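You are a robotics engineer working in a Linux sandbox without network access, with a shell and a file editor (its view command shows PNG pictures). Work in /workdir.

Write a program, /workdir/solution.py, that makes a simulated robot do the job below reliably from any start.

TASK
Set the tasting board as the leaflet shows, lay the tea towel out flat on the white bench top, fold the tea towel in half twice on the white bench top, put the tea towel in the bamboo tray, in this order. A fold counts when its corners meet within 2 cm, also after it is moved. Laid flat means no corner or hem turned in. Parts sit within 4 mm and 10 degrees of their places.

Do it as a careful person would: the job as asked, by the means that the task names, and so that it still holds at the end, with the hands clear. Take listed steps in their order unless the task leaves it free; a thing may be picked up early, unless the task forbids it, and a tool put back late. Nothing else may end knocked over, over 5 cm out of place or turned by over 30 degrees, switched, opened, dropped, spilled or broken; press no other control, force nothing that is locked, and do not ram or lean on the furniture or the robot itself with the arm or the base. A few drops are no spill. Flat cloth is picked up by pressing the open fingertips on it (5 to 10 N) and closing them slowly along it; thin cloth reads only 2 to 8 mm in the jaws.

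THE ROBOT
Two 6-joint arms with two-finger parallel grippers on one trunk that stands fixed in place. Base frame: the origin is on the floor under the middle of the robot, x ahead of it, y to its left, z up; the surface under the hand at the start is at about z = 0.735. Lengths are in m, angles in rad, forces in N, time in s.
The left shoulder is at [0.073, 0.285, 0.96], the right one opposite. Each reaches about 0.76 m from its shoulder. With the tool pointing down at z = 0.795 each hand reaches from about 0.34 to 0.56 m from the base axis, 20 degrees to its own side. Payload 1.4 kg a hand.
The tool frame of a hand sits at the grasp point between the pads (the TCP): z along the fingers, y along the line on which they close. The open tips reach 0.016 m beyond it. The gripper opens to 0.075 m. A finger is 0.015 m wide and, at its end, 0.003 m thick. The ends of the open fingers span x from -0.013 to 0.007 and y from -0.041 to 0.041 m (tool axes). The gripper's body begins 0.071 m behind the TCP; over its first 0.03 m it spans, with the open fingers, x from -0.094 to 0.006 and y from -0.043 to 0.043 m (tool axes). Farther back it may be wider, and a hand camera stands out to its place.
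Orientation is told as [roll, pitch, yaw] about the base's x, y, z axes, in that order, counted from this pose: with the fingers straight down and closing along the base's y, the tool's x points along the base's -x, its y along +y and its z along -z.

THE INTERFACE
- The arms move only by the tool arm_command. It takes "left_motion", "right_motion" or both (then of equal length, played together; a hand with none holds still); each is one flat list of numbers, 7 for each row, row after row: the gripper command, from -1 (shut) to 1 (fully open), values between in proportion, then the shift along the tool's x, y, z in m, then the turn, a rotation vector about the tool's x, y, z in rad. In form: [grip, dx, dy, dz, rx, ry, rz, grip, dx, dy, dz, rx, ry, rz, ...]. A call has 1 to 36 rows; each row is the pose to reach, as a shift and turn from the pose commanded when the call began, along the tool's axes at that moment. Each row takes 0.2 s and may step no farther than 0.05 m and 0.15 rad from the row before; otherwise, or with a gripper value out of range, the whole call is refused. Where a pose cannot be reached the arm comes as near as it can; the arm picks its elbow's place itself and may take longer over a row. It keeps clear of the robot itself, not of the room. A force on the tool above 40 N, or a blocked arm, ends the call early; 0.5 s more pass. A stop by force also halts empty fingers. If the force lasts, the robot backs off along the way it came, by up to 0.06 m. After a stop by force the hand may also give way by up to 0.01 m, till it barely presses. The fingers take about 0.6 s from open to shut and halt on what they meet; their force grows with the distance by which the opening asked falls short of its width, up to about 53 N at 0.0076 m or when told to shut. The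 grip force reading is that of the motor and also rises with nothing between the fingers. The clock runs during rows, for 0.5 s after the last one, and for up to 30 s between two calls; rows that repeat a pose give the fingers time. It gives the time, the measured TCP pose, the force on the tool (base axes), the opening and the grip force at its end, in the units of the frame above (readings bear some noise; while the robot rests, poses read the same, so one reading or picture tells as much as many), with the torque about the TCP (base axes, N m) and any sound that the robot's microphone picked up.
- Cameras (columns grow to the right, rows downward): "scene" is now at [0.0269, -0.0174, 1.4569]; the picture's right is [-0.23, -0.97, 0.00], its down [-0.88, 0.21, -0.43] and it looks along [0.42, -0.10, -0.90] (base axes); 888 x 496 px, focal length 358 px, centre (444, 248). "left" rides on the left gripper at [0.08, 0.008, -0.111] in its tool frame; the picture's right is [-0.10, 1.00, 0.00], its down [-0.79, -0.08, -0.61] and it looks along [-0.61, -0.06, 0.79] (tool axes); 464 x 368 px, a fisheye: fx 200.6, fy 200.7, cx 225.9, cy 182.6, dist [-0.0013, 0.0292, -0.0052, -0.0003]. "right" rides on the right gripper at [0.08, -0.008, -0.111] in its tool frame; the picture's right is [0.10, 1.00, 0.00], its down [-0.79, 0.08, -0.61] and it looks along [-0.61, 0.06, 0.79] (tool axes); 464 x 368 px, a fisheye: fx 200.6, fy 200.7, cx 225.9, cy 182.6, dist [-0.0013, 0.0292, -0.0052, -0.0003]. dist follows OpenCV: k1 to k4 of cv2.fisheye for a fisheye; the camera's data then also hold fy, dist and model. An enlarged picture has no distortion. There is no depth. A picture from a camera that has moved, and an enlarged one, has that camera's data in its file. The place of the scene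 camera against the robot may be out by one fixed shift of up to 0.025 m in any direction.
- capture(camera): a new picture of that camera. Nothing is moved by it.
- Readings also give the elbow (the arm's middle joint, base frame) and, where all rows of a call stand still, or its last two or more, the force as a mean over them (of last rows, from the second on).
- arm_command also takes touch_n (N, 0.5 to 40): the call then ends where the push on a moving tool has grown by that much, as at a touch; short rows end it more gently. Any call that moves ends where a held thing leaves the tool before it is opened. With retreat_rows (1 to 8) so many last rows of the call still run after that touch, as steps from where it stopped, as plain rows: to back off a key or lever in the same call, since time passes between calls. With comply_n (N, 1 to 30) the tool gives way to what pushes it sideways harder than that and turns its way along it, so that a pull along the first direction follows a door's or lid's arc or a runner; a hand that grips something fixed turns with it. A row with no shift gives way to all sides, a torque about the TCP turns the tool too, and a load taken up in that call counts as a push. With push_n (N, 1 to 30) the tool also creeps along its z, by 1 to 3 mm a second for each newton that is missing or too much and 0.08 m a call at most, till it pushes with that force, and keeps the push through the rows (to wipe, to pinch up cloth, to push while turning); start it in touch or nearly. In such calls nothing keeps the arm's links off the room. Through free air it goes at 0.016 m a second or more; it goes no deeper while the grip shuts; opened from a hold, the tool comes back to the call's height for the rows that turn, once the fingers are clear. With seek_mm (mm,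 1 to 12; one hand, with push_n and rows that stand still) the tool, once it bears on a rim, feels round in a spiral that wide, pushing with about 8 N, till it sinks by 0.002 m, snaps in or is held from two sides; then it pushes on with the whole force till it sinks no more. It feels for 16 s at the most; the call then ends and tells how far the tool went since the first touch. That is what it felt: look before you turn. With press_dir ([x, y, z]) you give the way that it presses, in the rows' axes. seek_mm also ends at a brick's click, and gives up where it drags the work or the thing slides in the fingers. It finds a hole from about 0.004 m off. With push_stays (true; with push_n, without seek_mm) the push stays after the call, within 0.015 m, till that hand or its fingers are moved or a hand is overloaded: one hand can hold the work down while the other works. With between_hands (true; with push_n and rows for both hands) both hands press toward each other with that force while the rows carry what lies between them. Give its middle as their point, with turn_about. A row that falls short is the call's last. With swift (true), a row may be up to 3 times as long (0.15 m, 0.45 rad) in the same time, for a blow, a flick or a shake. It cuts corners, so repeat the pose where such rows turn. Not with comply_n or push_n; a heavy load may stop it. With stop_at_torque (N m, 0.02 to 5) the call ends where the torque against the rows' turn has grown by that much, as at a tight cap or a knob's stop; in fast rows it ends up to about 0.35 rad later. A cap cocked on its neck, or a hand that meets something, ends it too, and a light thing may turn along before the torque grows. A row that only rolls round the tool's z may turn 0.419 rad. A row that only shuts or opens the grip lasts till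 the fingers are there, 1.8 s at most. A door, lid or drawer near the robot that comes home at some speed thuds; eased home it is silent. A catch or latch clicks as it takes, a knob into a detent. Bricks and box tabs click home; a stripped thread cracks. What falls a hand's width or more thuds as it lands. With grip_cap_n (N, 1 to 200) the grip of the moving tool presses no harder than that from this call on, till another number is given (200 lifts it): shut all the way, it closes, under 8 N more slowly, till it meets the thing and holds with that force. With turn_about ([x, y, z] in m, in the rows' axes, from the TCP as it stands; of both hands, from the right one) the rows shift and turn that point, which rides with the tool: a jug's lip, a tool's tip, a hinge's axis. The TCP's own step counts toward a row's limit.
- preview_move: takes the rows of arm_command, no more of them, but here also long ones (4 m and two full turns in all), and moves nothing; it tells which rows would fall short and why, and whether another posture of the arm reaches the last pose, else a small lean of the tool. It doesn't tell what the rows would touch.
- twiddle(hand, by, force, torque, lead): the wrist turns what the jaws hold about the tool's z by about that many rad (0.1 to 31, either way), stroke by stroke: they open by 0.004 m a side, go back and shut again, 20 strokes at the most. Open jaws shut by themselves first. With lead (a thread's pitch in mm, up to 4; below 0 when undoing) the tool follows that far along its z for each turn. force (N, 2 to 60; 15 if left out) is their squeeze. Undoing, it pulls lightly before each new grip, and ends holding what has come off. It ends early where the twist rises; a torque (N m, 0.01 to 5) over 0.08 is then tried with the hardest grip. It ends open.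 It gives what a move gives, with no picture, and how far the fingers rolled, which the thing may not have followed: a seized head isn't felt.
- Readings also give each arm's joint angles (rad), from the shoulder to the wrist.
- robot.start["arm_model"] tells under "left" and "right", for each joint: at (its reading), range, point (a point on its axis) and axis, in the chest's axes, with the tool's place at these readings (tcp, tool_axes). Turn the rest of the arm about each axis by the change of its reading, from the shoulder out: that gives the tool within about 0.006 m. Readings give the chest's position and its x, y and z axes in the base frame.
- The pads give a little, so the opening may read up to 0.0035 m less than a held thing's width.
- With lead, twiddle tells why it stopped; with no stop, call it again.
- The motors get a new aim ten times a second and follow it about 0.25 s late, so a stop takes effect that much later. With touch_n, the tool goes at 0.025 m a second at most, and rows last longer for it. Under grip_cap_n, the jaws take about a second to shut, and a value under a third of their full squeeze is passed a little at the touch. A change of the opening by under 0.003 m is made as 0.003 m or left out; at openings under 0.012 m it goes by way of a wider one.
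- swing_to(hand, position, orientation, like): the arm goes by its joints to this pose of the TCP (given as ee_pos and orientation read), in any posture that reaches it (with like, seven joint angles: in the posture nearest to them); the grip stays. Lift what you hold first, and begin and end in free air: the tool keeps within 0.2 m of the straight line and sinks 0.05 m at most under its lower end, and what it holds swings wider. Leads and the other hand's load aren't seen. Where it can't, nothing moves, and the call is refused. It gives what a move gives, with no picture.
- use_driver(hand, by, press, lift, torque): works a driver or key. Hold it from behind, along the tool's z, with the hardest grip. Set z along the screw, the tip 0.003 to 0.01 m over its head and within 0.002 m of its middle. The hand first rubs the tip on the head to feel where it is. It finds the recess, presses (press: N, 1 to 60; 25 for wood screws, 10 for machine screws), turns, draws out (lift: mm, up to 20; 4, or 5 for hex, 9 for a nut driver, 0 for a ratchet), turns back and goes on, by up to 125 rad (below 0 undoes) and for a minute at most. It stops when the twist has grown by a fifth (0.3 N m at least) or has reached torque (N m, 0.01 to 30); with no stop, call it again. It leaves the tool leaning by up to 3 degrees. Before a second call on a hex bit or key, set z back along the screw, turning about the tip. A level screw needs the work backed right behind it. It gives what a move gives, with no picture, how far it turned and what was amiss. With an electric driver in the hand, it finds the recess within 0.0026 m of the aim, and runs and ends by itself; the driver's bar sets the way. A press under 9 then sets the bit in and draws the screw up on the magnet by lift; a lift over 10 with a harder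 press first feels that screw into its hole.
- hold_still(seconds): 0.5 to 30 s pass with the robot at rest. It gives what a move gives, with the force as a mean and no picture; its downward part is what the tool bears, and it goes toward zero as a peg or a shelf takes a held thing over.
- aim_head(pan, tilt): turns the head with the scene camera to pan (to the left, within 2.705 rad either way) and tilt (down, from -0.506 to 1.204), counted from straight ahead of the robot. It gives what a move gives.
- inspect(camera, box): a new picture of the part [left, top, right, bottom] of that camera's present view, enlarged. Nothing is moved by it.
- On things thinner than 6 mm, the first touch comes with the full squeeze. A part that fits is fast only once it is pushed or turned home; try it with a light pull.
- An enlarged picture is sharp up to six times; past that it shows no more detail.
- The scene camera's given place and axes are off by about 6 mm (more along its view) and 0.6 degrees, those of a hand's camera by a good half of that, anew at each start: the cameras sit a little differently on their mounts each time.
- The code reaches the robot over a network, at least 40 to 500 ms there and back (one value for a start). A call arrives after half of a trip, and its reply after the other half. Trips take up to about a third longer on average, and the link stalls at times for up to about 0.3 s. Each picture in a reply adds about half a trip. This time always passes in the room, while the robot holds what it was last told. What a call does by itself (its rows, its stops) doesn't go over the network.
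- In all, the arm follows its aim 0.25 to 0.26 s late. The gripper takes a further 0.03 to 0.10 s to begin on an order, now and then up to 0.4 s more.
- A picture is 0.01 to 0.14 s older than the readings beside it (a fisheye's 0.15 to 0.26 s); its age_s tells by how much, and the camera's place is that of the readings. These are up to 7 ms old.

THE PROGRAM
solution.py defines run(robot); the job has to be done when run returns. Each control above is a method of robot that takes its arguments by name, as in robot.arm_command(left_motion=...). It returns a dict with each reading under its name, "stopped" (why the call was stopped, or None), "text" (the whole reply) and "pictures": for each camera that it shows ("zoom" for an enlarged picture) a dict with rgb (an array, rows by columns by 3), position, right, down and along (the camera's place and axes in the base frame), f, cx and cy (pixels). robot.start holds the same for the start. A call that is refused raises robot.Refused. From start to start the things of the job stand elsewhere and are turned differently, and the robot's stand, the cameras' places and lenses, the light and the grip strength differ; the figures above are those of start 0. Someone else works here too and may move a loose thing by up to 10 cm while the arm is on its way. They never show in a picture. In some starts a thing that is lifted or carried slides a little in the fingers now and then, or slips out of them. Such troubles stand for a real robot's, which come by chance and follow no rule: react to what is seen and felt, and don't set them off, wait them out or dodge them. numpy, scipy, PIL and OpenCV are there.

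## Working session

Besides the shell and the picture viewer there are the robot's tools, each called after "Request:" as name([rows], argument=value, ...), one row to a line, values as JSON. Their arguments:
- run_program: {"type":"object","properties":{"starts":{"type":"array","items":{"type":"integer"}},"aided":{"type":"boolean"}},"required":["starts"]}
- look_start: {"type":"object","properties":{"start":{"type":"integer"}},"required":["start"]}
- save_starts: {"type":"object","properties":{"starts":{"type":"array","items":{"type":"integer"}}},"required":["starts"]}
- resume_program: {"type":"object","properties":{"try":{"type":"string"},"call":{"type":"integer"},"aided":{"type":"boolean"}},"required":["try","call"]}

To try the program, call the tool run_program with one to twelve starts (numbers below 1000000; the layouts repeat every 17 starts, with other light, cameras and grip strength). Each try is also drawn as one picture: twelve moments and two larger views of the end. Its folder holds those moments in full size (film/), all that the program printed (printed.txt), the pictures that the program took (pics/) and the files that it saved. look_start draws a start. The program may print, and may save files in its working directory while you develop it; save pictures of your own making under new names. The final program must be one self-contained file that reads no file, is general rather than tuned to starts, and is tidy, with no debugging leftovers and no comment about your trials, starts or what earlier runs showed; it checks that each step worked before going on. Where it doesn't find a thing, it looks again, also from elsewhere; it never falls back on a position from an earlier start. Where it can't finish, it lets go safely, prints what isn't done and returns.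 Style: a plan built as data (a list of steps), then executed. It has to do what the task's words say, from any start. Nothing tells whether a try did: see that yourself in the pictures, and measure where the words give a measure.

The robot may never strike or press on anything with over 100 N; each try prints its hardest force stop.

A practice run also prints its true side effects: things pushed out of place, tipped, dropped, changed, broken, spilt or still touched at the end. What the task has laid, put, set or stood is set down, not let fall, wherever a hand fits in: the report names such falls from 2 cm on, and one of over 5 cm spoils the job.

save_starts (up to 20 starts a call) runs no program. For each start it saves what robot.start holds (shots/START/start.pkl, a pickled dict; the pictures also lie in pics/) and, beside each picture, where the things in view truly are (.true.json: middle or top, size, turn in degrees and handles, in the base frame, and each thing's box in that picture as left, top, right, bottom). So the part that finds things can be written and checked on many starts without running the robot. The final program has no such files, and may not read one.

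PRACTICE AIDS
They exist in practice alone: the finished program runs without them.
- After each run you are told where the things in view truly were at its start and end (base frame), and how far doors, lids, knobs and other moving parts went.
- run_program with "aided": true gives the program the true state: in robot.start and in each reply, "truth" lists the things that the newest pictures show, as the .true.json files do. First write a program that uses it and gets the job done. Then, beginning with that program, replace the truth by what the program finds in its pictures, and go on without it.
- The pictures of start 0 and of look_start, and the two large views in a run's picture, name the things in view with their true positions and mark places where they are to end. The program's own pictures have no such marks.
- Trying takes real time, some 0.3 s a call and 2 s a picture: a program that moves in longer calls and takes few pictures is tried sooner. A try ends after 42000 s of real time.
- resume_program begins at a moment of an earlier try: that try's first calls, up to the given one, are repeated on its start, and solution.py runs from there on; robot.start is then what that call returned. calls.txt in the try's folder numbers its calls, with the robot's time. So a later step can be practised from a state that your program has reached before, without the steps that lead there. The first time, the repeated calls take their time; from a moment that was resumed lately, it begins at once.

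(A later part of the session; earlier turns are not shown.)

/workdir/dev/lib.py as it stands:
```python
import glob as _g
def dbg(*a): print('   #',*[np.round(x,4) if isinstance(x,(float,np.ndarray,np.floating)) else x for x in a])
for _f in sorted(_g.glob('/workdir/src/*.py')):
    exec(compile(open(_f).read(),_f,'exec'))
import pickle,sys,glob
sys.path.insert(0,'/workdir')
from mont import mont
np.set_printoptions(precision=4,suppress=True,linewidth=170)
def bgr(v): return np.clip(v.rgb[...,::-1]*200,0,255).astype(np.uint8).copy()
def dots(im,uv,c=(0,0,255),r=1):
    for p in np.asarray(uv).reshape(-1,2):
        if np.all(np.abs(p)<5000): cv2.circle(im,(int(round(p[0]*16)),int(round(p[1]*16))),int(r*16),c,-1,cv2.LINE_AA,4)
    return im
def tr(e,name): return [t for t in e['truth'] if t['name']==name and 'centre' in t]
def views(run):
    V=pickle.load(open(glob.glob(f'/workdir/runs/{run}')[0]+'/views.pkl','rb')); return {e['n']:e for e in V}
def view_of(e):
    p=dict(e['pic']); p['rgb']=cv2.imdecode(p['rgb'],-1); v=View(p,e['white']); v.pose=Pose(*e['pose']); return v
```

```bash
cd /workdir; cat src/a_base.py src/b_arm.py
```

```text
"""Sets the tasting board, then spreads, folds and puts away the tea towel."""
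import contextlib
import itertools
import math
import re
from collections import namedtuple

import cv2
import numpy as np
from scipy import ndimage
from scipy.spatial.transform import Rotation

# ---------------------------------------------------------------- geometry

UP = np.array([0.0, 0.0, 1.0])
TOOL_DOWN = np.diag([-1.0, 1.0, -1.0])
BENCH_Z = 0.735


class Trouble(Exception):
    """A step can't go on as it is."""


class Pose(namedtuple("Pose", "p R")):
    """A place and axes; a @ b chains two poses, a(points) maps points."""

    def __matmul__(self, other):
        return Pose(self.p + self.R @ other.p, self.R @ other.R)

    def __call__(self, points):
        return np.asarray(points, float) @ self.R.T + self.p

    def inverse(self):
        return Pose(-self.R.T @ self.p, self.R.T)

    def shifted(self, by):
        return Pose(self.p + by, self.R)

    def at_height(self, z):
        return Pose(at(self.p, z), self.R)

    def toward(self, other, share):
        return Pose(self.p + share * (other.p - self.p), self.R @ rot(share * rotvec(self.R.T @ other.R)))

    @property
    def yaw(self):
        return bearing(self.R[:, 0])


def norm(v):
    return np.linalg.norm(v, axis=-1)


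def unit(v):
    v = np.asarray(v, float)
    return v / np.maximum(norm(v), 1e-12)[..., None]


def at(xy, z):
    return np.array([xy[0], xy[1], z], float)


def lifted(xy, z):
    xy = np.asarray(xy, float)[..., :2]
    return np.concatenate([xy, np.broadcast_to(z, xy.shape[:-1])[..., None]], -1)


def rot(v):
    return cv2.Rodrigues(np.asarray(v, float))[0]


def rotvec(R):
    return Rotation.from_matrix(R).as_rotvec()


def turn_between(a, b):
    """The smallest rotation that takes direction a to direction b."""
    axis = np.cross(a, b)
    return rot(unit(axis) * math.atan2(norm(axis), a @ b))


def wrap(angle):
    return (angle + np.pi) % (2 * np.pi) - np.pi


def heading(angle):
    return np.stack([np.cos(angle), np.sin(angle)], -1)


def bearing(v):
    return math.atan2(v[1], v[0])


def across(v):
    return np.array([-v[1], v[0]])


def upright(p, yaw=0.0):
    return Pose(np.asarray(p, float), rot(UP * yaw))


def tool_axes(yaw, lean=0.0, roll=0.0):
    """Fingers down, then leaning forward toward the heading yaw."""
    return rot(UP * yaw) @ rot([0, -lean, 0]) @ rot([roll, 0, 0]) @ TOOL_DOWN


def floats(values):
    return [float(v) for v in values]
# ---------------------------------------------------------------- the arms

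SIDES = {"left": 1.0, "right": -1.0}
OTHER = {"left": "right", "right": "left"}
JOINT_LOW = np.array([-2.583, -1.536, 0.035, -1.536, 0.035, -2.059])
JOINT_HIGH = np.array([3.019, 2.059, 3.054, 1.536, 3.107, 2.059])
JOINT_STIFFNESS = np.array([80.0, 80.0, 80.0, 10.0, 10.0, 10.0])
JOINT_DRAG = np.array([0.004, 0.013, 0.011, 0.007, 0.006, 0.006])  # how far friction holds a joint back
UPPER_ARM, FOREARM, FOREARM_BEND = 0.264, math.hypot(0.06, 0.245), math.atan2(0.06, 0.245)
FULL_OPENING, TIP = 0.075, 0.016
# Balls (x, y, z, radius) in the tool's axes that the robot keeps off its own body.
HULL = np.array([[0.083, 0, -0.135, 0.019], [-0.011, 0.039, -0.045, 0.03], [-0.011, -0.039, -0.045, 0.03],
                 [-0.07, 0.017, -0.079, 0.05], [-0.07, -0.017, -0.079, 0.05], [-0.044, 0, -0.168, 0.059]])


def shoulder(hand):
    return np.array([0.06, 0.3 * SIDES[hand], 0.96])


def joints_for(hand, pose):
    """The elbow-up joint angles for a pose of the tool; out of reach, those of the stretched arm."""
    side, x, z = SIDES[hand], pose.R[:, 0], pose.R[:, 2]
    wrist = pose.p - 0.1664 * z - 0.044 * x - shoulder(hand)
    swing = bearing(wrist)
    c, s = math.cos(swing), math.sin(swing)
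    pitch = math.atan2(z[0] * c + z[1] * s, z[2]) % (2 * math.pi)
    out = wrist[0] * c + wrist[1] * s - 0.074 * math.sin(pitch) - 0.02
    up = wrist[2] - 0.074 * math.cos(pitch)
    cosine = (out * out + up * up - UPPER_ARM ** 2 - FOREARM ** 2) / (2 * UPPER_ARM * FOREARM)
    bend = math.acos(min(max(cosine, -1), 1))
    lift = math.atan2(out, up) - math.atan2(FOREARM * math.sin(bend), UPPER_ARM + FOREARM * math.cos(bend))
    elbow = bend + FOREARM_BEND
    axis = np.array([c * math.cos(pitch), s * math.cos(pitch), -math.sin(pitch)])
    return np.array([-side * swing, lift, elbow, wrap(pitch - lift - elbow),
                     math.acos(min(max(side * (z[0] * s - z[1] * c), -1), 1)),
                     side * math.atan2(axis @ pose.R[:, 1], axis @ x)])


def slack(hand, pose):
    """How easily an arm takes a pose: 0 at the end of its reach or of a joint's range, 1 and more with ease."""
    q = joints_for(hand, pose)
    spare = (UPPER_ARM + FOREARM) * (1 - math.cos((q[2] - FOREARM_BEND) / 2))
    return min((q - JOINT_LOW).min() / 0.2, (JOINT_HIGH - q).min() / 0.2, (spare - 0.004) / 0.03)


def body_gap(hand, pose):
    """How far a hand is from where the robot would stop it short of its base or the arm's mount."""
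    points = pose(HULL[:, :3])
    outside = np.abs(points - [0, 0, 0.5]) - [0.16, 0.43, 0.372]
    base = norm(np.maximum(outside, 0)) + np.minimum(outside.max(-1), 0)
    mount = np.hypot(norm((points - shoulder(hand))[:, :2]), np.maximum(points[:, 2] - 1.0, 0)) - 0.059
    return (np.minimum(base, mount) - HULL[:, 3]).min()


def arm_at(hand, q):
    """The tool's pose, the joints' places and the joints' axes at these angles."""
    s = SIDES[hand]
    points = np.array([[0.06, 0.3 * s, 0.92], [0.08, 0.3 * s, 0.96], [0.08, 0.3 * s, 1.224], [0.02, 0.3 * s, 1.469],
                       [0.02, 0.3 * s, 1.543], [0.02, 0.3 * s, 1.543], [0.064, 0.1336 * s, 1.543]])
    axes = np.array([[0, 0, -s], [0, 1, 0], [0, 1, 0], [0, 1, 0], [-s, 0, 0], [0, 1, 0]])
    R = np.array([[1, 0, 0], [0, 0, -s], [0, s, 0]])
    for j in range(6):
        turn = rot(axes[j] * q[j])
        points[j + 1:] = (points[j + 1:] - points[j]) @ turn.T + points[j]
        axes[j + 1:] = axes[j + 1:] @ turn.T
        R = turn @ R
    return Pose(points[6], R), points[:6], axes


def wrist_axes(hand, pose):
    """The directions about which the wrist's three joints turn the tool."""
    z = pose.R[:, 2]
    pitch = at(across(heading(bearing(pose([-0.044, 0, -0.1664]) - shoulder(hand)))), 0)
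    return np.array([pitch, unit(np.cross(pitch, z)), z])


def wind_up(hand, q, force):
    """The joints' extra lead that makes the tool press with this force."""
    tool, points, axes = arm_at(hand, q)
    return np.cross(axes, tool.p - points) @ force / JOINT_STIFFNESS


def rows_between(a, b, pace, turn):
    return max(1, math.ceil(norm(b.p - a.p) / pace), math.ceil(norm(rotvec(a.R.T @ b.R)) / turn))


class Stopped(Trouble):
    """The robot ended a move early."""


class Rig:
    """The robot, with moves that make up for the friction in its soft joints and for its readings' errors.

    Poses are as the scene camera has the room; readings and aims are as the robot has them."""

    def __init__(self, robot):
        self.robot = robot
        self.state = dict(robot.start)
        self.aim = {hand: self.reading(hand) for hand in SIDES}
        self.opening = {hand: self.width(hand) for hand in SIDES}
        self.drag = {hand: np.zeros(6) for hand in SIDES}
        self.offset = {hand: np.zeros(3) for hand in SIDES}
        self.twist = {hand: np.zeros(3) for hand in SIDES}
        self.friction = {hand: JOINT_DRAG for hand in SIDES}
        self.camera_shift = {camera: np.zeros(3) for camera in ("scene", *SIDES)}

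    def call(self, tool, **arguments):
        try:
            reply = getattr(self.robot, tool)(**arguments)
        except self.robot.Refused as refusal:
            raise Trouble(f"{tool} was refused: {refusal}") from None
        self.state.update(reply)
        return reply

    def reading(self, hand):
        turn = Rotation.from_euler("xyz", self.state[hand + "_orientation"]).as_matrix()
        return Pose(np.array(self.state[hand + "_ee_pos"], float), turn @ TOOL_DOWN)

    def wrist_error(self, hand, reading):
        return rot(self.twist[hand] @ wrist_axes(hand, reading))

    def pose(self, hand):
        reading = self.reading(hand)
        return Pose(reading.p + self.offset[hand], self.wrist_error(hand, reading) @ reading.R)

    def as_read(self, hand, pose):
        reading = pose
        for _ in range(2):
            reading = Pose(pose.p - self.offset[hand], self.wrist_error(hand, reading).T @ pose.R)
        return reading

    def slack(self, hand, pose):
        pose = self.as_read(hand, pose)
        return min(slack(hand, pose), (body_gap(hand, pose) - 0.012) / 0.015)

    def can_go(self, routes):
        """Whether the robot would take the hands through these poses together."""
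        legs, motions = max(map(len, routes.values())), {}
        for hand, way in routes.items():
            poses = [way[min(leg, len(way) - 1)] for leg in np.unique(np.linspace(0, legs - 1, 36).round().astype(int))]
            steps = [self.aim[hand].inverse() @ self.as_read(hand, pose) for pose in poses]
            motions[hand + "_motion"] = floats(v for step in steps for v in (0.0, *step.p, *rotvec(step.R)))
        try:
            return "fall short" not in self.robot.preview_move(**motions)["text"]
        except self.robot.Refused:
            return True

    def width(self, hand):
        return self.state[hand + "_gripper_width"]

    def elbow_up(self, hand):
        """Whether the arm stands in the posture that the moves here reckon with."""
        angles = np.delete(self.state[hand + "_joint angles"], 2)
        return np.abs(angles - joints_for(hand, self.reading(hand))).max() < 0.15

    def lead(self, hand):
        return joints_for(hand, self.aim[hand]) - joints_for(hand, self.reading(hand))

    def view(self, camera, picture, white=None):
        view = View(picture, white, self.camera_shift[camera])
        if camera in SIDES:
            view.pose = self.pose(camera) @ self.reading(camera).inverse() @ view.pose
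        return view

    def look(self, camera):
        if camera in SIDES:
            self.call("hold_still", seconds=0.5)
        return self.view(camera, self.call("capture", camera=camera)["pictures"][camera])

    def zoom(self, camera, view, points):
        reply = self.call("inspect", camera=camera, box=view.box_round(points))
        return self.view(camera, reply["pictures"]["zoom"], view.white)

    def shift_camera(self, camera, views, by):
        """Corrects a camera's given place, for these views and from now on."""
        self.camera_shift[camera] = self.camera_shift[camera] + views[0].pose.R.T @ by
        for view in views:
            view.pose = view.pose.shifted(by)

    def register(self, hand, views, seen, known):
        """Corrects a hand's pose and its camera's views so that a thing seen by it is where it is known to be."""
        change = known @ seen.inverse()
        tool, reading = change @ self.pose(hand), self.reading(hand)
        self.offset[hand] = tool.p - reading.p
        self.twist[hand] = np.linalg.solve(wrist_axes(hand, reading).T, rotvec(tool.R @ reading.R.T))
        for view in views:
            view.pose = change @ view.pose

    def swing(self, hand, pose):
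        pose = self.as_read(hand, pose)
        angles = Rotation.from_matrix(pose.R @ TOOL_DOWN).as_euler("xyz")
        like = np.insert(joints_for(hand, pose), 2, 0.0)
        reply = self.call("swing_to", hand=hand, position=floats(pose.p), orientation=floats(angles), like=floats(like))
        self.aim[hand] = self.reading(hand) if reply["stopped"] else pose
        self.drag[hand] = np.clip(self.lead(hand), -JOINT_DRAG, JOINT_DRAG)
        if reply["stopped"]:
            raise Stopped(reply["stopped"])

    def play(self, rows, **options):
        """Sends rows of (aim, opening) to one hand or both."""
        for first in range(0, len(next(iter(rows.values()))), 36):
            part = {hand: rows[hand][first:first + 36] for hand in rows}
            motions = {}
            for hand in rows:
                steps = [(self.aim[hand].inverse() @ aim, opening) for aim, opening in part[hand]]
                motions[hand + "_motion"] = floats(
                    v for step, opening in steps
                    for v in (np.clip(2 * opening / FULL_OPENING - 1, -1, 1), *step.p, *rotvec(step.R)))
            reply = self.call("arm_command", **motions, **options)
            short = re.search(r"\w+ hand out of reach[^\n]*", reply["text"])
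            for hand in rows:
                self.aim[hand], self.opening[hand] = part[hand][-1]
                if reply["stopped"] or short:
                    self.aim[hand] = self.reading(hand)
            if reply["stopped"] or short:
                raise Stopped(reply["stopped"] or short.group(0))

    def move(self, routes, opening=None, pace=0.03, turn=0.11, force=None):
        """Takes hands from where they are through poses; at the last they press with force, if one is given."""
        legs = range(max(map(len, routes.values())))
        routes = {hand: [self.reading(hand)] + [self.as_read(hand, way[min(leg, len(way) - 1)]) for leg in legs]
                  for hand, way in routes.items()}
        counts = [max(rows_between(*way[leg:leg + 2], pace, turn) for way in routes.values()) for leg in legs]
        rows = {}
        for hand, way in routes.items():
            poses = [way[leg].toward(way[leg + 1], (k + 1) / counts[leg]) for leg in legs for k in range(counts[leg])]
            q, drag, aims = joints_for(hand, way[0]), self.drag[hand], []
            for pose in poses:
                last, q = q, joints_for(hand, pose)
                drag = np.clip(drag + 8 * (q - last), -JOINT_DRAG, JOINT_DRAG)
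                aims.append(self.ahead(hand, pose, drag))
            if force is not None:
                aims.append(self.ahead(hand, poses[-1], drag + wind_up(hand, q, force)))
            self.drag[hand] = drag
            goal = self.opening[hand] if opening is None else opening
            rows[hand] = list(zip(aims, np.linspace(self.opening[hand], goal, len(aims) + 1)[1:]))
        self.play(self.spaced(rows))

    @staticmethod
    def ahead(hand, pose, lead):
        """The aim that lies ahead of a pose by these joint angles."""
        q = joints_for(hand, pose)
        return arm_at(hand, q + lead)[0] @ (arm_at(hand, q)[0].inverse() @ pose)

    def spaced(self, rows):
        """The rows, with more put in where a step would be too long."""
        result, last = {hand: [] for hand in rows}, {hand: self.aim[hand] for hand in rows}
        for row in zip(*rows.values()):
            count = max(rows_between(last[hand], aim, 0.049, 0.148) for hand, (aim, _) in zip(rows, row))
            for hand, (aim, opening) in zip(rows, row):
                result[hand] += [(last[hand].toward(aim, (k + 1) / count), opening) for k in range(count)]
                last[hand] = aim
        return result

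    def settle(self, hand, pose, sink=False):
        """Backs a hand off and brings it down onto a pose close by; with sink, it only goes on down.

        Each joint turns the same way every time, so that its friction and play repeat."""
        pose = self.as_read(hand, pose)
        rise = joints_for(hand, pose.shifted(0.007 * UP)) - joints_for(hand, pose)
        way = np.where(rise < -1e-5, -1.0, 1.0)
        lead, back = -way * self.friction[hand], rise + 0.006 * way
        if sink:
            aims = [self.ahead(hand, self.reading(hand).toward(pose, share), lead) for share in (0.25, 0.5, 0.75, 1)]
        else:
            leads = [back + 1.5 * way * JOINT_DRAG] * 2 + [lead + share * back for share in (1, 0.6, 0.3, 0)]
            aims = [self.ahead(hand, pose, each) for each in leads]
        self.play(self.spaced({hand: [(aim, self.opening[hand]) for aim in aims]}))
        self.drag[hand] = -way * JOINT_DRAG
        if not sink:
            felt = np.clip(-way * self.lead(hand), -JOINT_DRAG, 3 * JOINT_DRAG)
            self.friction[hand] = 0.35 * self.friction[hand] + 0.65 * felt

    def grip(self, hands, opening, rows=1, **options):
        self.play({hand: [(self.aim[hand], w) for w in np.linspace(self.opening[hand], opening, rows + 1)[1:]]
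                   for hand in hands}, **options)
```

```bash
cd /workdir; cat src/d_space.py src/f_world.py src/h_cloth.py
```

```text
# ---------------------------------------------------------------- room for the hands

# An upright block from the bench to its top, with its corners rounded by a radius that adds to its size.
Block = namedtuple("Block", "pose half radius top")
ROBOT_BLOCKS = [Block(upright([-0.04, 0, 0]), np.array([0.2, 0.425]), 0.0, 0.85),
                *(Block(upright(shoulder(hand)), np.zeros(2), 0.08, 1.05) for hand in SIDES)]


def hand_balls(opening):
    """Balls (x, y, z, radius) in the tool's axes that stand for the fingers, the gripper and its camera."""
    balls = [(x, side * (opening / 2 + 0.002 + 0.06 * back), TIP - 0.003 - back, 0.003 + 0.06 * back)
             for side in (-1, 1) for back in (0.0, 0.01, 0.02, 0.032, 0.044, 0.056)
             for x in np.linspace(0.003, -0.005 - back, 2 + int(back / 0.012))]
    balls += [(x, side * (opening / 2 + 0.004), -0.047, 0.009) for side in (-1, 1) for x in (-0.072, -0.087)]
    balls += [(x, y, -0.085, 0.016) for x in (-0.08, -0.044, -0.008) for y in (-0.03, 0.0, 0.03)]
    balls += [(-0.044, 0, -0.125, 0.04), (-0.044, 0, -0.175, 0.05), (0.08, 0, -0.111, 0.018), (0.035, 0, -0.135, 0.012)]
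    return np.array(balls)


def robot_mask(rig, view):
    """The part of a picture that the robot's base, arms and hands take up."""
    cube = np.array(list(itertools.product((-1, 1), repeat=3)))
    clouds = [cube * [0.165, 0.43, 0.05] + [0, 0, 0.8]]
    for hand in SIDES:
        tool, joints, _ = arm_at(hand, joints_for(hand, rig.reading(hand)))
        links = [*joints[1:5], tool([-0.044, 0, -0.09])]
        clouds += [np.concatenate([a + 0.045 * cube, b + 0.045 * cube]) for a, b in zip(links, links[1:])]
        clouds += [tool(ball[:3] + ball[3] * cube) for ball in hand_balls(rig.width(hand))]
    return view.covered(clouds, 2)


class Room:
    """Blocks to keep clear of."""

    def __init__(self, blocks):
        self.blocks = list(blocks)
        self.middles = np.array([block.pose.p[:2] for block in self.blocks]).reshape(-1, 1, 2)
        self.axes = np.array([block.pose.R[:2, :2] for block in self.blocks]).reshape(-1, 2, 2)
        self.halves = np.array([block.half for block in self.blocks]).reshape(-1, 1, 2)
        self.radii, self.tops = np.array([block[2:] for block in self.blocks]).reshape(-1, 2).T[..., None]

    def distance(self, points):
        outside = np.abs((points[:, :2] - self.middles) @ self.axes) - self.halves
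        beside = norm(np.maximum(outside, 0)) + np.minimum(outside.max(-1), 0) - self.radii
        return np.maximum(beside, points[:, 2] - self.tops).min(0, initial=1.0)

    def gap(self, tool, balls):
        """The least distance of balls that ride on the tool."""
        return (self.distance(tool(balls[:, :3])) - balls[:, 3]).min()


def facing_out(hand, point):
    """The heading from a shoulder to a point."""
    return bearing(np.asarray(point)[:2] - shoulder(hand)[:2])


def tool_yaw(pose):
    return wrap(bearing(pose.R[:, 1]) - np.pi / 2)


def drawn_in(rig, hand, pose, least=0.2):
    """The pose, brought toward the shoulder (or away from it) as far as it takes for the arm to reach it."""
    inward = -at(heading(facing_out(hand, pose.p)), 0)
    options = (pose.shifted(inward * by) for by in (*np.arange(0, 0.2, 0.005), *np.arange(-0.02, -0.2, -0.02)))
    return next((option for option in options if rig.slack(hand, option) > least), pose)


def way_round(rig, hand, a, b):
    """Poses from a to b round the shoulder, with the wrist turning the way that it can."""
    ends = []
    for pose in (a, b):
        out = facing_out(hand, pose.p)
        ends.append([out, norm((pose.p - shoulder(hand))[:2]), wrap(tool_yaw(pose) - out), pose.p[2]])
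    ends = np.array(ends)
    tilts = [Pose(np.zeros(3), rot(-UP * tool_yaw(pose)) @ pose.R) for pose in (a, b)]
    count = max(2, math.ceil(norm(b.p - a.p) / 0.028), math.ceil(norm(rotvec(a.R.T @ b.R)) / 0.1),
                math.ceil(abs(ends[1, 2] - ends[0, 2]) / 0.2))
    way = []
    for share in np.arange(1, count) / count:
        out, radius, turn, z = ends[0] + share * (ends[1] - ends[0])
        place = at(shoulder(hand)[:2] + radius * heading(out), z)
        way.append(drawn_in(rig, hand, Pose(place, rot(UP * (out + turn)) @ tilts[0].toward(tilts[1], share).R), 0.05))
    return way + [b]


def way_over(rig, hand, b, balls, room, spare=0.014):
    """The lowest way that rises from where the hand is, keeps clear of the room and ends straight over b."""
    a = rig.pose(hand)
    for z in np.arange(max(a.p[2], b.p[2]), max(a.p[2], b.p[2]) + 0.2, 0.005):
        up, over = (drawn_in(rig, hand, pose.at_height(z), 0.02) for pose in (a, b))
        way = way_round(rig, hand, up, over)
        ends = min(room.gap(up, balls), room.gap(over, balls), spare)
        if ends > 0.4 * spare and all(room.gap(pose, balls) >= ends - 0.001 for pose in way):
            break
    return [up, *way]
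# ---------------------------------------------------------------- what is where

BRISK = {"pace": 0.044, "turn": 0.135}


def parked(hand):
    return Pose(np.array([0.06, 0.56 * SIDES[hand], 0.97]), tool_axes(1.5 * SIDES[hand]))


def part_blocks(part):
    pose, kind = upright(part.pose.p, part.pose.yaw), part.kind
    base = pose.p[2]
    if kind is LID:
        return [Block(pose, np.zeros(2), kind.radius, base + 0.013), Block(pose, np.zeros(2), 0.007, base + kind.height)]
    blocks = [Block(pose, np.zeros(2), kind.radius, base + kind.height)]
    if kind is POT:
        blocks.append(Block(pose, np.array([0.048, 0.0]), 0.005, base + 0.045))
    return blocks


class Job:
    """The robot and what is known of the bench."""

    def __init__(self, robot):
        self.rig = Rig(robot)
        self.bench = self.board = self.leaflet = self.tray = None
        self.placed = {}  # by seat name: the part's pose in the board's axes
        self.loose, self.cloth_blocks = [], []
        self.held = {}  # by hand: the part in it, posed in the tool's axes
        self.tuned = set()  # the hands whose cameras have been set against their fingers
        self.sighted = set()  # the hands that have been set right by the board or the tray
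        self.failed = []  # ways of taking hold that came to nothing
        self.place = None  # where the towel is laid out; x points away from the robot
        self.folds = []  # for each fold, the way from its crease to the loose edges
        self.chance = np.random.default_rng(0)

    def blocks(self, without=None, tray_open=False):
        blocks = [*ROBOT_BLOCKS, Block(self.board, BOARD_HALF, 0.0, BOARD_Z)]
        if self.leaflet:
            blocks.append(self.leaflet)
        if self.tray and tray_open:
            wall = upright([TRAY_HALF[0] - 0.004, 0, 0])
            blocks += [Block(self.tray @ upright([0, 0, 0], side * np.pi / 2) @ wall, np.array([0.004, TRAY_HALF[1]]), 0.0,
                             TRAY_RIM_Z) for side in range(4)]
        elif self.tray:
            blocks.append(Block(self.tray, TRAY_HALF, 0.0, TRAY_RIM_Z))
        return blocks + [block for part in self.on_board() + self.loose if part is not without
                         for block in part_blocks(part)]

    def on_board(self):
        return [Part(seat.kind, self.board @ self.placed[seat.name]) for seat in SEATS if seat.name in self.placed]

    def in_open(self, point, margin):
        """Whether a point is on the bench, and neither on nor behind the leaflet."""
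        behind = self.leaflet and beyond_edge(self.leaflet.pose @ upright([0.3, 0, 0]),
                                              self.leaflet.half + [0.31, 0.1], point) < 0
        return beyond_edge(self.bench, BENCH_HALF, point) < -margin and not behind

    def over(self, hand, pose, z, least=0.05):
        """A pose at a height over another, drawn in till it is in reach and clear of the leaflet."""
        pose, balls = drawn_in(self.rig, hand, pose.at_height(z), least), hand_balls(0.05)
        for _ in range(20 if self.leaflet else 0):
            if Room([self.leaflet]).gap(pose, balls) < 0.02:
                pose = pose.shifted(-0.005 * at(heading(facing_out(hand, pose.p)), 0))
        return pose

    def rising(self, hand):
        """The way that lifts an empty hand well over the things on the bench."""
        pose = self.rig.pose(hand)
        return [self.over(hand, pose, z) for z in (0.83, 0.9) if z > pose.p[2] + 0.015] or [pose]

    def park(self):
        """Takes both arms out of the scene camera's view."""
        rig = self.rig
        hands = [hand for hand in SIDES if norm(rig.pose(hand).p - parked(hand).p) > 0.05]
        for hand in [hand for hand in hands if not rig.elbow_up(hand)]:
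            rig.swing(hand, parked(hand))
            hands.remove(hand)
        ways = {hand: self.rising(hand) for hand in hands}
        if ways:
            rig.move({hand: way + way_round(rig, hand, way[-1], parked(hand)) for hand, way in ways.items()}, **BRISK)

    def way_to(self, hand, pose):
        """The way of an empty hand to well over a pose."""
        up = self.rising(hand)
        return up + way_round(self.rig, hand, up[-1], self.over(hand, pose, max(pose.p[2], 0.9), 0.3))

    def come_to(self, goals, opening):
        """Brings empty hands down to poses from above."""
        rig = self.rig
        rig.move({hand: self.way_to(hand, pose) for hand, pose in goals.items()}, opening, **BRISK)
        rig.move({hand: [self.over(hand, pose, max(pose.p[2], 0.84), 0.02), pose] for hand, pose in goals.items()})

    def survey(self):
        """Looks the bench over with the arms out of the way; gives the picture."""
        rig = self.rig
        self.park()
        view = rig.look("scene")
        if self.tray is None:
            tray, score = find_tray(view, WORK_MIDDLE, 0.75, [])
            self.tray = levelled(tray, BENCH_Z) if score > 0.75 else None
        board, close = board_in_scene(rig, view, self.tray)
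        if self.board is None:
            rig.shift_camera("scene", [view, close], UP * (BOARD_Z - board.p[2]))
            board = board.at_height(BOARD_Z)
            self.bench = find_bench(view, robot_mask(rig, view))
            self.placed = {seat.name: seat.place for seat in seats_filled(close, board)}
        else:
            board = Pose(close.on_level(close.project(board.p), BOARD_Z), board.R)
        self.board = levelled(board, BOARD_Z)
        self.leaflet = find_leaflet(view, self.bench, self.board) or self.leaflet
        others = [block for block in (Block(self.board, BOARD_HALF, 0.0, BOARD_Z), self.leaflet) if block]
        tray, score = find_tray(view, WORK_MIDDLE, 0.75, others)
        if score > 0.55:
            self.tray = levelled(tray, BENCH_Z)
        self.cloth_blocks = self.heap_blocks(view)
        self.loose = self.loose_parts(view) if len(self.placed) < len(SEATS) else []
        dbg("survey", self.board.p, np.degrees(self.board.yaw), list(self.placed), *[(p.kind.name, p.pose.p.round(3).tolist()) for p in self.loose])
        return view

    def heap_blocks(self, view):
        """Posts that stand for the crumpled towel."""
        chart = Chart(WORK_MIDDLE, 0.6, 0.005, BENCH_Z + 0.01)
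        cloth = (chart.draw(view, is_cloth(view)) > 0.5) & (beyond_edge(self.bench, BENCH_HALF, chart.points) < -0.02)
        depth = ndimage.distance_transform_edt(opened(cloth, 1))[::4, ::4] * chart.cell
        return [Block(upright(point), np.zeros(2), 0.011, BENCH_Z + min(0.02 + inset, 0.055))
                for point, inset in zip(chart.points[::4, ::4][depth > 0], depth[depth > 0])]

    def loose_parts(self, view):
        parts = []
        for kind in (POT, LID, CUP):
            for spot in spots_of(kind, view, WORK_MIDDLE, 0.75):
                taken = any(norm(spot - part.pose.p[:2]) < 0.033 for part in self.on_board() + parts)
                if taken or not self.in_open(spot, 0.005):
                    continue
                base = BOARD_Z - 0.002 if beyond_edge(self.board, BOARD_HALF, spot) < 0 else BENCH_Z
                middle = view.on_level(view.project(at(spot, BENCH_Z + 0.7 * kind.height)), base + 0.7 * kind.height)
                close = self.rig.zoom("scene", view, middle + 0.065 * np.concatenate([np.eye(3), -np.eye(3)]))
                fit = fit_part(kind.edges, close, upright(at(middle, base)), [0.005, 0.005, 0.0005], 0.01)
                if fit.share > 0.5:
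                    pose = spout_turn(close, fit.pose, np.arange(-3.1, 3.2, 0.1)) if kind is POT else fit.pose
                    parts.append(Part(kind, levelled(pose, base)))
                else:
                    dbg("not a", kind.name, spot, fit.share)
        return parts

    def hand_view(self, hand):
        """A picture by a hand's camera, whose place is set against the fingertips at the first chance."""
        rig = self.rig
        view = rig.look(hand)
        if hand not in self.tuned and hand not in self.held and rig.width(hand) > 0.03:
            tool = rig.pose(hand)
            fit = fit_pose([view], lambda eye, reach: finger_edges(rig.width(hand)), tool,
                           [0.004, 0.004, 0.004, 0, 0, 0], [0.006, 0.004, 0.002, 0.001])
            dbg("fingers", hand, tool.inverse()(fit.pose.p), fit.share)
            if fit.share > 0.7:
                rig.shift_camera(hand, [view], tool.p - fit.pose.p)
                self.tuned.add(hand)
        return view

    def finger_mask(self, hand, view):
        tool = self.rig.pose(hand)
        return view.covered([tool(cloud) for cloud in finger_clouds(self.rig.width(hand))], 2).astype(np.float32)

    def sight_board(self, hand, view, parts=()):
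        """Sets a hand right by the board as its camera sees it; True if the board is not where it was."""
        hidden = np.maximum(not_board(view), view.covered([part.pose(part.kind.body) for part in parts], 3))
        seen = sight_slab(view, self.board, BOARD_HALF, board_edges, hidden)
        moved = norm(seen.p - self.board.p) > 0.035 or abs(wrap(seen.yaw - self.board.yaw)) > 0.17
        if moved:
            self.board = levelled(seen, BOARD_Z)
        self.rig.register(hand, [view], seen, self.board)
        self.sighted.add(hand)
        return moved

    def sight_tray(self, hand, view):
        """Sets a hand right by the tray as its camera sees it."""
        rim = self.tray.at_height(TRAY_RIM_Z)
        seen = sight_slab(view, rim, TRAY_HALF, tray_edges, not_board(view))
        if norm(seen.p - rim.p) > 0.04:
            raise Trouble("the tray isn't where it was")
        self.rig.register(hand, [view], seen, rim)
        self.sighted.add(hand)


def sight_slab(view, guess, half, edges, hidden):
    """The pose of the board or the tray in a picture by a hand's camera."""
    def fitted(start, reaches):
        return fit_pose([view], edges, start, [0.012, 0.012, 0.008, 0.04, 0.04, 0.08],
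                        [*reaches, 0.006, 0.003, 0.002, 0.001], [hidden])

    fit = fitted(guess, [])
    if fit.share < 0.75:
        chart = Chart(guess.p, 0.27, 0.004, guess.p[2])
        rough, _ = find_slab(chart, wood_evidence(view, chart), half, guess.yaw + np.arange(-0.6, 0.61, 0.06))
        fit = max(fit, *(fitted(start, reaches) for start in (guess, rough) for reaches in ([0.012], [0.02, 0.012])),
                  key=lambda f: f.share)
    dbg("slab seen", (fit.pose.p - guess.p) * 1e3, np.degrees(rotvec(fit.pose.R @ guess.R.T)), fit.share)
    if fit.share < 0.5:
        raise Trouble("the hand's camera doesn't show the board or the tray clearly")
    return fit.pose
# ---------------------------------------------------------------- seeing the towel

TOWEL_SIDE = 0.29

# A point of the towel's outline, the directions of its two legs, and how much it looks like a corner of the hem.
Corner = namedtuple("Corner", "point back ahead trust index")


def cloth_points(view, bench):
    """The places on the bench that the towel covers in a picture by the scene camera."""
    chart = Chart(WORK_MIDDLE, 0.75, 0.004)
    mask = (chart.draw(view, is_cloth(view)) > 0.5) & (beyond_edge(bench, BENCH_HALF, chart.points) < 0.02)
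    found = blobs(closed(opened(mask, 1), 3), 0.003 / chart.cell ** 2)
    if not found:
        raise Trouble("the tea towel isn't in view")
    return chart.points[found[0]]


def fit_line(points):
    """The middle of points, the direction of their line from the first to the last, and their spread about it."""
    middle = points.mean(0)
    _, spread, axes = np.linalg.svd(points - middle, full_matrices=False)
    return middle, axes[0] * np.sign(axes[0] @ (points[-1] - points[0])), spread[1] / math.sqrt(len(points))


def cross(a, b):
    return a[..., 0] * b[..., 1] - a[..., 1] * b[..., 0]


class Cloth:
    """The towel in an enlarged picture, drawn from above. line: its outline, counterclockwise, 1 mm a step."""

    def __init__(self, view, points, z=BENCH_Z + 0.001):
        low, high = points.min(0), points.max(0)
        self.chart = chart = Chart((low + high) / 2, (high - low).max() / 2 + 0.04, 0.001, z)
        teal = chart.draw(view, np.maximum(view.teal, 0))
        self.mask = ndimage.binary_fill_holes(blobs(teal > 0.4 * np.median(teal[opened(teal > 0.05, 2)]), 100)[0])
        self.shade = np.log(chart.draw(view, view.light) + 0.02)
        self.depth = ndimage.distance_transform_edt(self.mask).astype(np.float32) * chart.cell
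        self.area = self.mask.sum() * chart.cell ** 2
        self.middle = chart.points[self.mask].mean(0)[:2]
        line = ndimage.gaussian_filter1d(chart.place(outline(self.mask)), 1.2, axis=0, mode="wrap")
        if cv2.contourArea(line.astype(np.float32), True) < 0:
            line = line[::-1]
        run = np.concatenate([[0], np.cumsum(norm(np.roll(line, -1, 0) - line))])
        steps = np.arange(0, run[-1], 0.001)
        self.line = np.stack([np.interp(steps, run[:-1], column, period=run[-1]) for column in line.T], 1)

    def inset(self, point, depth):
        """The nearest place to a point that lies so far inside the outline."""
        places = self.chart.points[np.abs(self.depth - depth) < self.chart.cell][:, :2]
        return places[np.argmin(norm(places - point))]

    def depth_at(self, points):
        return self.chart.read(self.depth, points)

    def stretch(self, first, last):
        """The outline's points from one index to another."""
        return self.line[np.arange(first, last, 1 if last > first else -1) % len(self.line)]

    def corners(self):
        """The points where the outline turns sharply outward."""
        back, ahead = (unit(np.roll(self.line, k, 0) - self.line) for k in (10, -10))
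        angles = np.arctan2(cross(ahead, back), np.sum(ahead * back, 1)) % (2 * np.pi)
        sharpest = (angles == ndimage.minimum_filter1d(angles, 25, mode="wrap")) & (angles < 2.5)
        return [max((self.corner_at(index, *legs) for legs in itertools.permutations((30, 30, 12), 2)), key=lambda c: c.trust)
                for index in np.flatnonzero(sharpest)]

    def corner_at(self, index, behind, before):
        """A hem's corner is square and sharp, has straight legs and lies flat, so that it is evenly lit."""
        a, back, bent_a = fit_line(self.stretch(index - 3, index - behind))
        b, ahead, bent_b = fit_line(self.stretch(index + 3, index + before))
        tip = self.line[index]
        angle = math.atan2(cross(ahead, back), ahead @ back)
        meeting = a + back * cross(b - a, ahead) / cross(back, ahead) if 0.3 < angle < 2.6 else tip + 0.01
        wedge = np.linspace(0.25e-3, 1e-3, 8)
        shade = self.chart.read(self.shade, tip + wedge[:, None, None] * behind * back + wedge[:, None] * before * ahead)
        flaws = np.array([(angle - np.pi / 2) / 0.2, (bent_a + bent_b) / 0.0014, norm(meeting - tip) / 0.003,
                          shade.std() / 0.06, float(behind != before)])
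        return Corner(meeting if norm(meeting - tip) < 0.004 else tip, back, ahead, 1 / (1 + flaws @ flaws / 2), index)

    def bow(self, a, b):
        """How far the outline from one corner on to another strays from the straight line between them."""
        points = self.stretch(a.index, a.index + (b.index - a.index) % len(self.line))
        return np.abs(cross(points - a.point, unit(b.point - a.point))).max()

    def edge_near(self, point, reach):
        """The outline round a point, with that point as its origin."""
        along = lifted(unit(np.roll(self.line, -3, 0) - np.roll(self.line, 3, 0)), 0.0)
        edge = Edge(lifted(self.line - point[:2], 0.0), along, np.cross(along, UP), "teal", 0.03)
        return part_of(edge, (norm(edge.points) < reach) & (np.arange(len(along)) % 3 == 0))

    def box(self):
        """The smallest rectangle round the outline: its corners, counterclockwise."""
        corners = cv2.boxPoints(cv2.minAreaRect(self.line.astype(np.float32))).astype(float)
        return corners if cv2.contourArea(corners.astype(np.float32), True) > 0 else corners[::-1]

    def quad(self):
        """The corners, counterclockwise, where the lines along the outline's four sides meet."""
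        box, lines = self.box(), []
        for a, b in zip(box, np.roll(box, -1, 0)):
            share, inset = (self.line - a) @ (b - a) / norm(b - a) ** 2, cross(unit(b - a), self.line - a)
            points = self.line[(np.abs(share - 0.5) < 0.38) & (inset < 0.03)].astype(np.float32)
            fit = cv2.fitLine(points, cv2.DIST_L1, 0, 1e-5, 1e-4)[:, 0] if len(points) > 20 else [*unit(b - a), *a]
            lines.append(np.reshape(fit, (2, 2)).astype(float))
        return np.array([p + u * cross(q - p, v) / cross(u, v) for (u, p), (v, q) in zip(np.roll(lines, 1, 0), lines)])

    def misses(self, points):
        """How far points lie from the outline."""
        return norm(np.asarray(points)[:, None] - self.line).min(1)


def sides_of(polygon):
    return norm(np.roll(polygon, -1, 0) - polygon)
```

```bash
cd /workdir; cat dev/mock.py; cat dev/rounds.py dev/tops.py
```

```text
"""kinematic dry run of the towel steps on synthetic towels"""
import lib
from t16 import *
import json,time
exec(open('x2.py').read().split('def main')[0]); lib.V=V; V0=dict(V)
class Robot:
    class Refused(Exception): pass
    def __init__(s,st):
        s.start={k:v for k,v in st.items() if k!='pictures'}; s.st=dict(s.start); s.worst=9; s.rows=0; s.gap=1; s.room=None; s.clear=1
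        s.P={h:Rig(s).reading(h) for h in SIDES}
    def preview_move(s,**k): return dict(text='')
    def arm_command(s,**k):
        rows={}
        for h in SIDES:
            if h+'_motion' not in k: continue
            R=np.reshape(k[h+'_motion'],(-1,7)); assert len(R)<=36; P0=s.P[h]; last=P0; rows[h]=[]
            for r in R:
                P=P0@Pose(r[1:4],rot(r[4:])); assert norm(P.p-last.p)<0.0501 and norm(rotvec(last.R.T@P.R))<0.1501; last=P; A=P; P=P.shifted(UP*max(BENCH_Z+0.001-tips_of(P)[2],0)); rows[h].append(P)
                s.worst=min(s.worst,slack(h,P),body_gap(h,A)/0.015); 
                if s.room:
                    g=s.room.gap(P,hand_balls(0.03))
                    if g<s.clear: s.clear=g; s.where=(h[0],P.p.round(2).tolist(),int(np.argmin([Room([b]).gap(P,hand_balls(0.03)) for b in s.room.blocks])),sys._getframe(2).f_back.f_back.f_code.co_name)
            s.P[h]=A; s.st[h+'_ee_pos']=P.p; s.st[h+'_orientation']=Rotation.from_matrix(P.R@TOOL_DOWN).as_euler('xyz'); s.st[h+'_gripper_width']=max((r[0]+1)/2*.075,0.002)
            s.st[h+'_joint angles']=np.insert(joints_for(h,P),2,0)
        s.rows+=len(R)
        for i in range(0,len(R),2): s.gap=min(s.gap,arms_gap({h:rows[h][i] if h in rows else s.P[h] for h in SIDES},hand_balls(0.02)))
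        return dict(s.st,stopped=None,text='')
def synth(poly):
    mid=np.mean(poly,0); pic=dict(position=[*mid,1.5],right=[0,-1,0],down=[-1,0,0],along=[0,0,-1],f=900,cx=300,cy=300,rgb=np.full((600,600,3),200,np.uint8))
    v=View(pic,np.full(3,200.)); cv2.fillPoly(pic['rgb'],[np.round(v.project(lifted(poly,BENCH_Z))).astype(np.int32)],(70,140,138)); return Cloth(View(pic,np.full(3,200.)),lifted(poly,BENCH_Z))
def setup(s):
    st=pickle.load(open(f'/workdir/shots/{s}/start.pkl','rb')); rb=Robot(st); job=Job(rb)
    T={t['name']:t for t in json.load(open(glob.glob(f'/workdir/shots/{s}/pics/*scene*.true.json')[0]))['things']}
    b=T['white bench top']; job.bench=upright(b['top'],np.radians(b['yaw']+90)); b=T['tasting board']; job.board=upright(at(b['centre'],BOARD_Z),np.radians(b['yaw']))
    job.tray=upright(at(job.bench([-0.16,0.335,0]),BENCH_Z),job.bench.yaw); job.placed={x.name:x.place for x in SEATS}
    job.leaflet=find_leaflet(View(st['pictures']['scene']),job.bench,job.board); job.sighted=set(SIDES); job.survey=job.park; job.hand_view=lambda h:None
    rb.room=Room(job.blocks(tray_open=True)); return rb,job
lib.sight_cloth=lambda *a:None
def trial(name,rb,f,*a):
    rb.worst,rb.gap,rb.clear,rb.rows=9,1,1,0; t=time.time()
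    try: f(*a); r=''
    except Trouble as x: r=str(x)
    print(f'{name}[slack {rb.worst:.2f} gap {rb.gap*1e3:.0f} clear {rb.clear*1e3:.0f} {rb.where if rb.clear<0 else str()}{r} {time.time()-t:.0f}s]',end=' ')
if __name__=='__main__':
    lib.dbg=lambda *a:None
    W=views('010_start2'); heap=cloth_of(view_of(W[292]))
    for s in [int(a) for a in sys.argv[1:]]:
        V.clear(); V.update(V0); V.update(VARIANTS.get(s,{})); rb,job=setup(s%17); job.park(); job.place=P=choose_place(job); print(s,P.p[:2],round(P.yaw,1),end=' ')
        h=TOWEL_SIDE/2; rect=lambda x0,x1,y0,y1:P(lifted([[x0,y0],[x1,y0],[x1,y1],[x0,y1]],0))[:,:2]
        def lay(c): job.park(); hang_and_lay(job,c,choose_corners(job,c,0))
        if s%17!=8: trial('heap',rb,lay,heap)
        trial('far',rb,lay,synth(P(lifted([[-.1,-.12],[.11,-.15],[.16,.135],[-.13,.17],[-.13,0]],0))[:,:2]))
        L={}; pl=plan_lay
        def spy(*a): L['p']=pl(*a); return L['p']
        lib.plan_lay=spy
        def laid(w): g,t,way=L['p']; u=across(way[:2]); return synth(np.array([g[:2]-b*way[:2]+e*w*u for b,e in ((0,-1),(0,1),(h,1),(h,-1))]))
        def seq(*cs):
            it=iter(cs); lib.look_at_towel=lambda job,l=1:(job.park(),next(it)())[1]
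        seq(lambda:synth(rect(-h,h,-h,h)),lambda:laid(h)); trial('f1',rb,fold_once,job)
        if job.folds: print((L['p'][0][:2]).round(2),round(np.degrees(L['p'][1])),end=' '); c=laid(h); seq(lambda:c,lambda:laid(h/2)); trial('f2',rb,fold_again,job)
        if len(job.folds)==2: print((L['p'][0][:2]).round(2),round(np.degrees(L['p'][1])),end=' '); c=laid(h/2); seq(lambda:c,lambda:c); trial('tray',rb,put_in_tray,job)
        lib.plan_lay=pl; print()
import sys,re,glob
for run in sys.argv[1:]:
  for d in sorted(glob.glob(f'/workdir/runs/{run}')):
    print('==',d[-12:]); on=False; out=''
    for l in open(d+'/dbg.txt'):
        w=l.split(); 
        if 'STEP lay' in l: on=True
        if not on or len(w)<3: continue
        n=w[0]; k=w[2]; l=re.sub(r'np.float64|[\(\)\']','',l)
        if k=='TRUE' and w[3]=='look': out+=f'\n{n} open {w[4]}'
        elif k=='pair': out+=' pair '+' '.join(f'{float(x):.2f}' for x in w[4:6])+' '+w[6][0]
        elif k=='pressed': v=[float(x) for x in re.findall(r'-?[\d.]+(?:e-?\d+)?',l.split('pressed')[1])]; out+=f' {w[3][0]}{n}({v[0]:.0f};{v[1]:.0f},{v[2]:.0f})'
        elif k=='TRUE' and w[3] in('shut','lifted','hung'): out+=f' {w[3][0].upper()}'+'/'.join(re.findall(r'\], ([\d.]+)(?= |$)',l.strip())[-2:])
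        elif k=='lay': out+=' lay'+('+' if float(re.findall(r'-?[\d.]+',l.split('lay')[1])[0])>0 else '-')
        elif k=='PRINT': out+=' !'+l.split(':',1)[-1].strip()[-60:]
    print(out.strip())
from t16 import *
# tops.py cols size run[:n,n] ...   top-down pictures of all looks
ims=[]
for a in sys.argv[3:]:
    run,*ns=a.split(':'); V=views(run); last=None
    L=[int(n) for n in ns[0].split(',')] if ns else [int(l.split()[0]) for l in open(glob.glob(f'/workdir/runs/{run}')[0]+'/dbg.txt') if 'TRUE look' in l][1:]
    for k in L:
        t=towel_truth(V[k]); C=np.array(t['own_corners']) if t else None
        if t and last is not None and np.abs(C-last).max()<0.002: continue
        last=C; v=view_of(V[k]); ims.append(draw(cloth_of(v),C,f'{run[-7:]} {k} {t and t.get("lies_open")}',int(sys.argv[2]),v)[0])
mont(ims,'../pics/a.png',int(sys.argv[1]),1)
```

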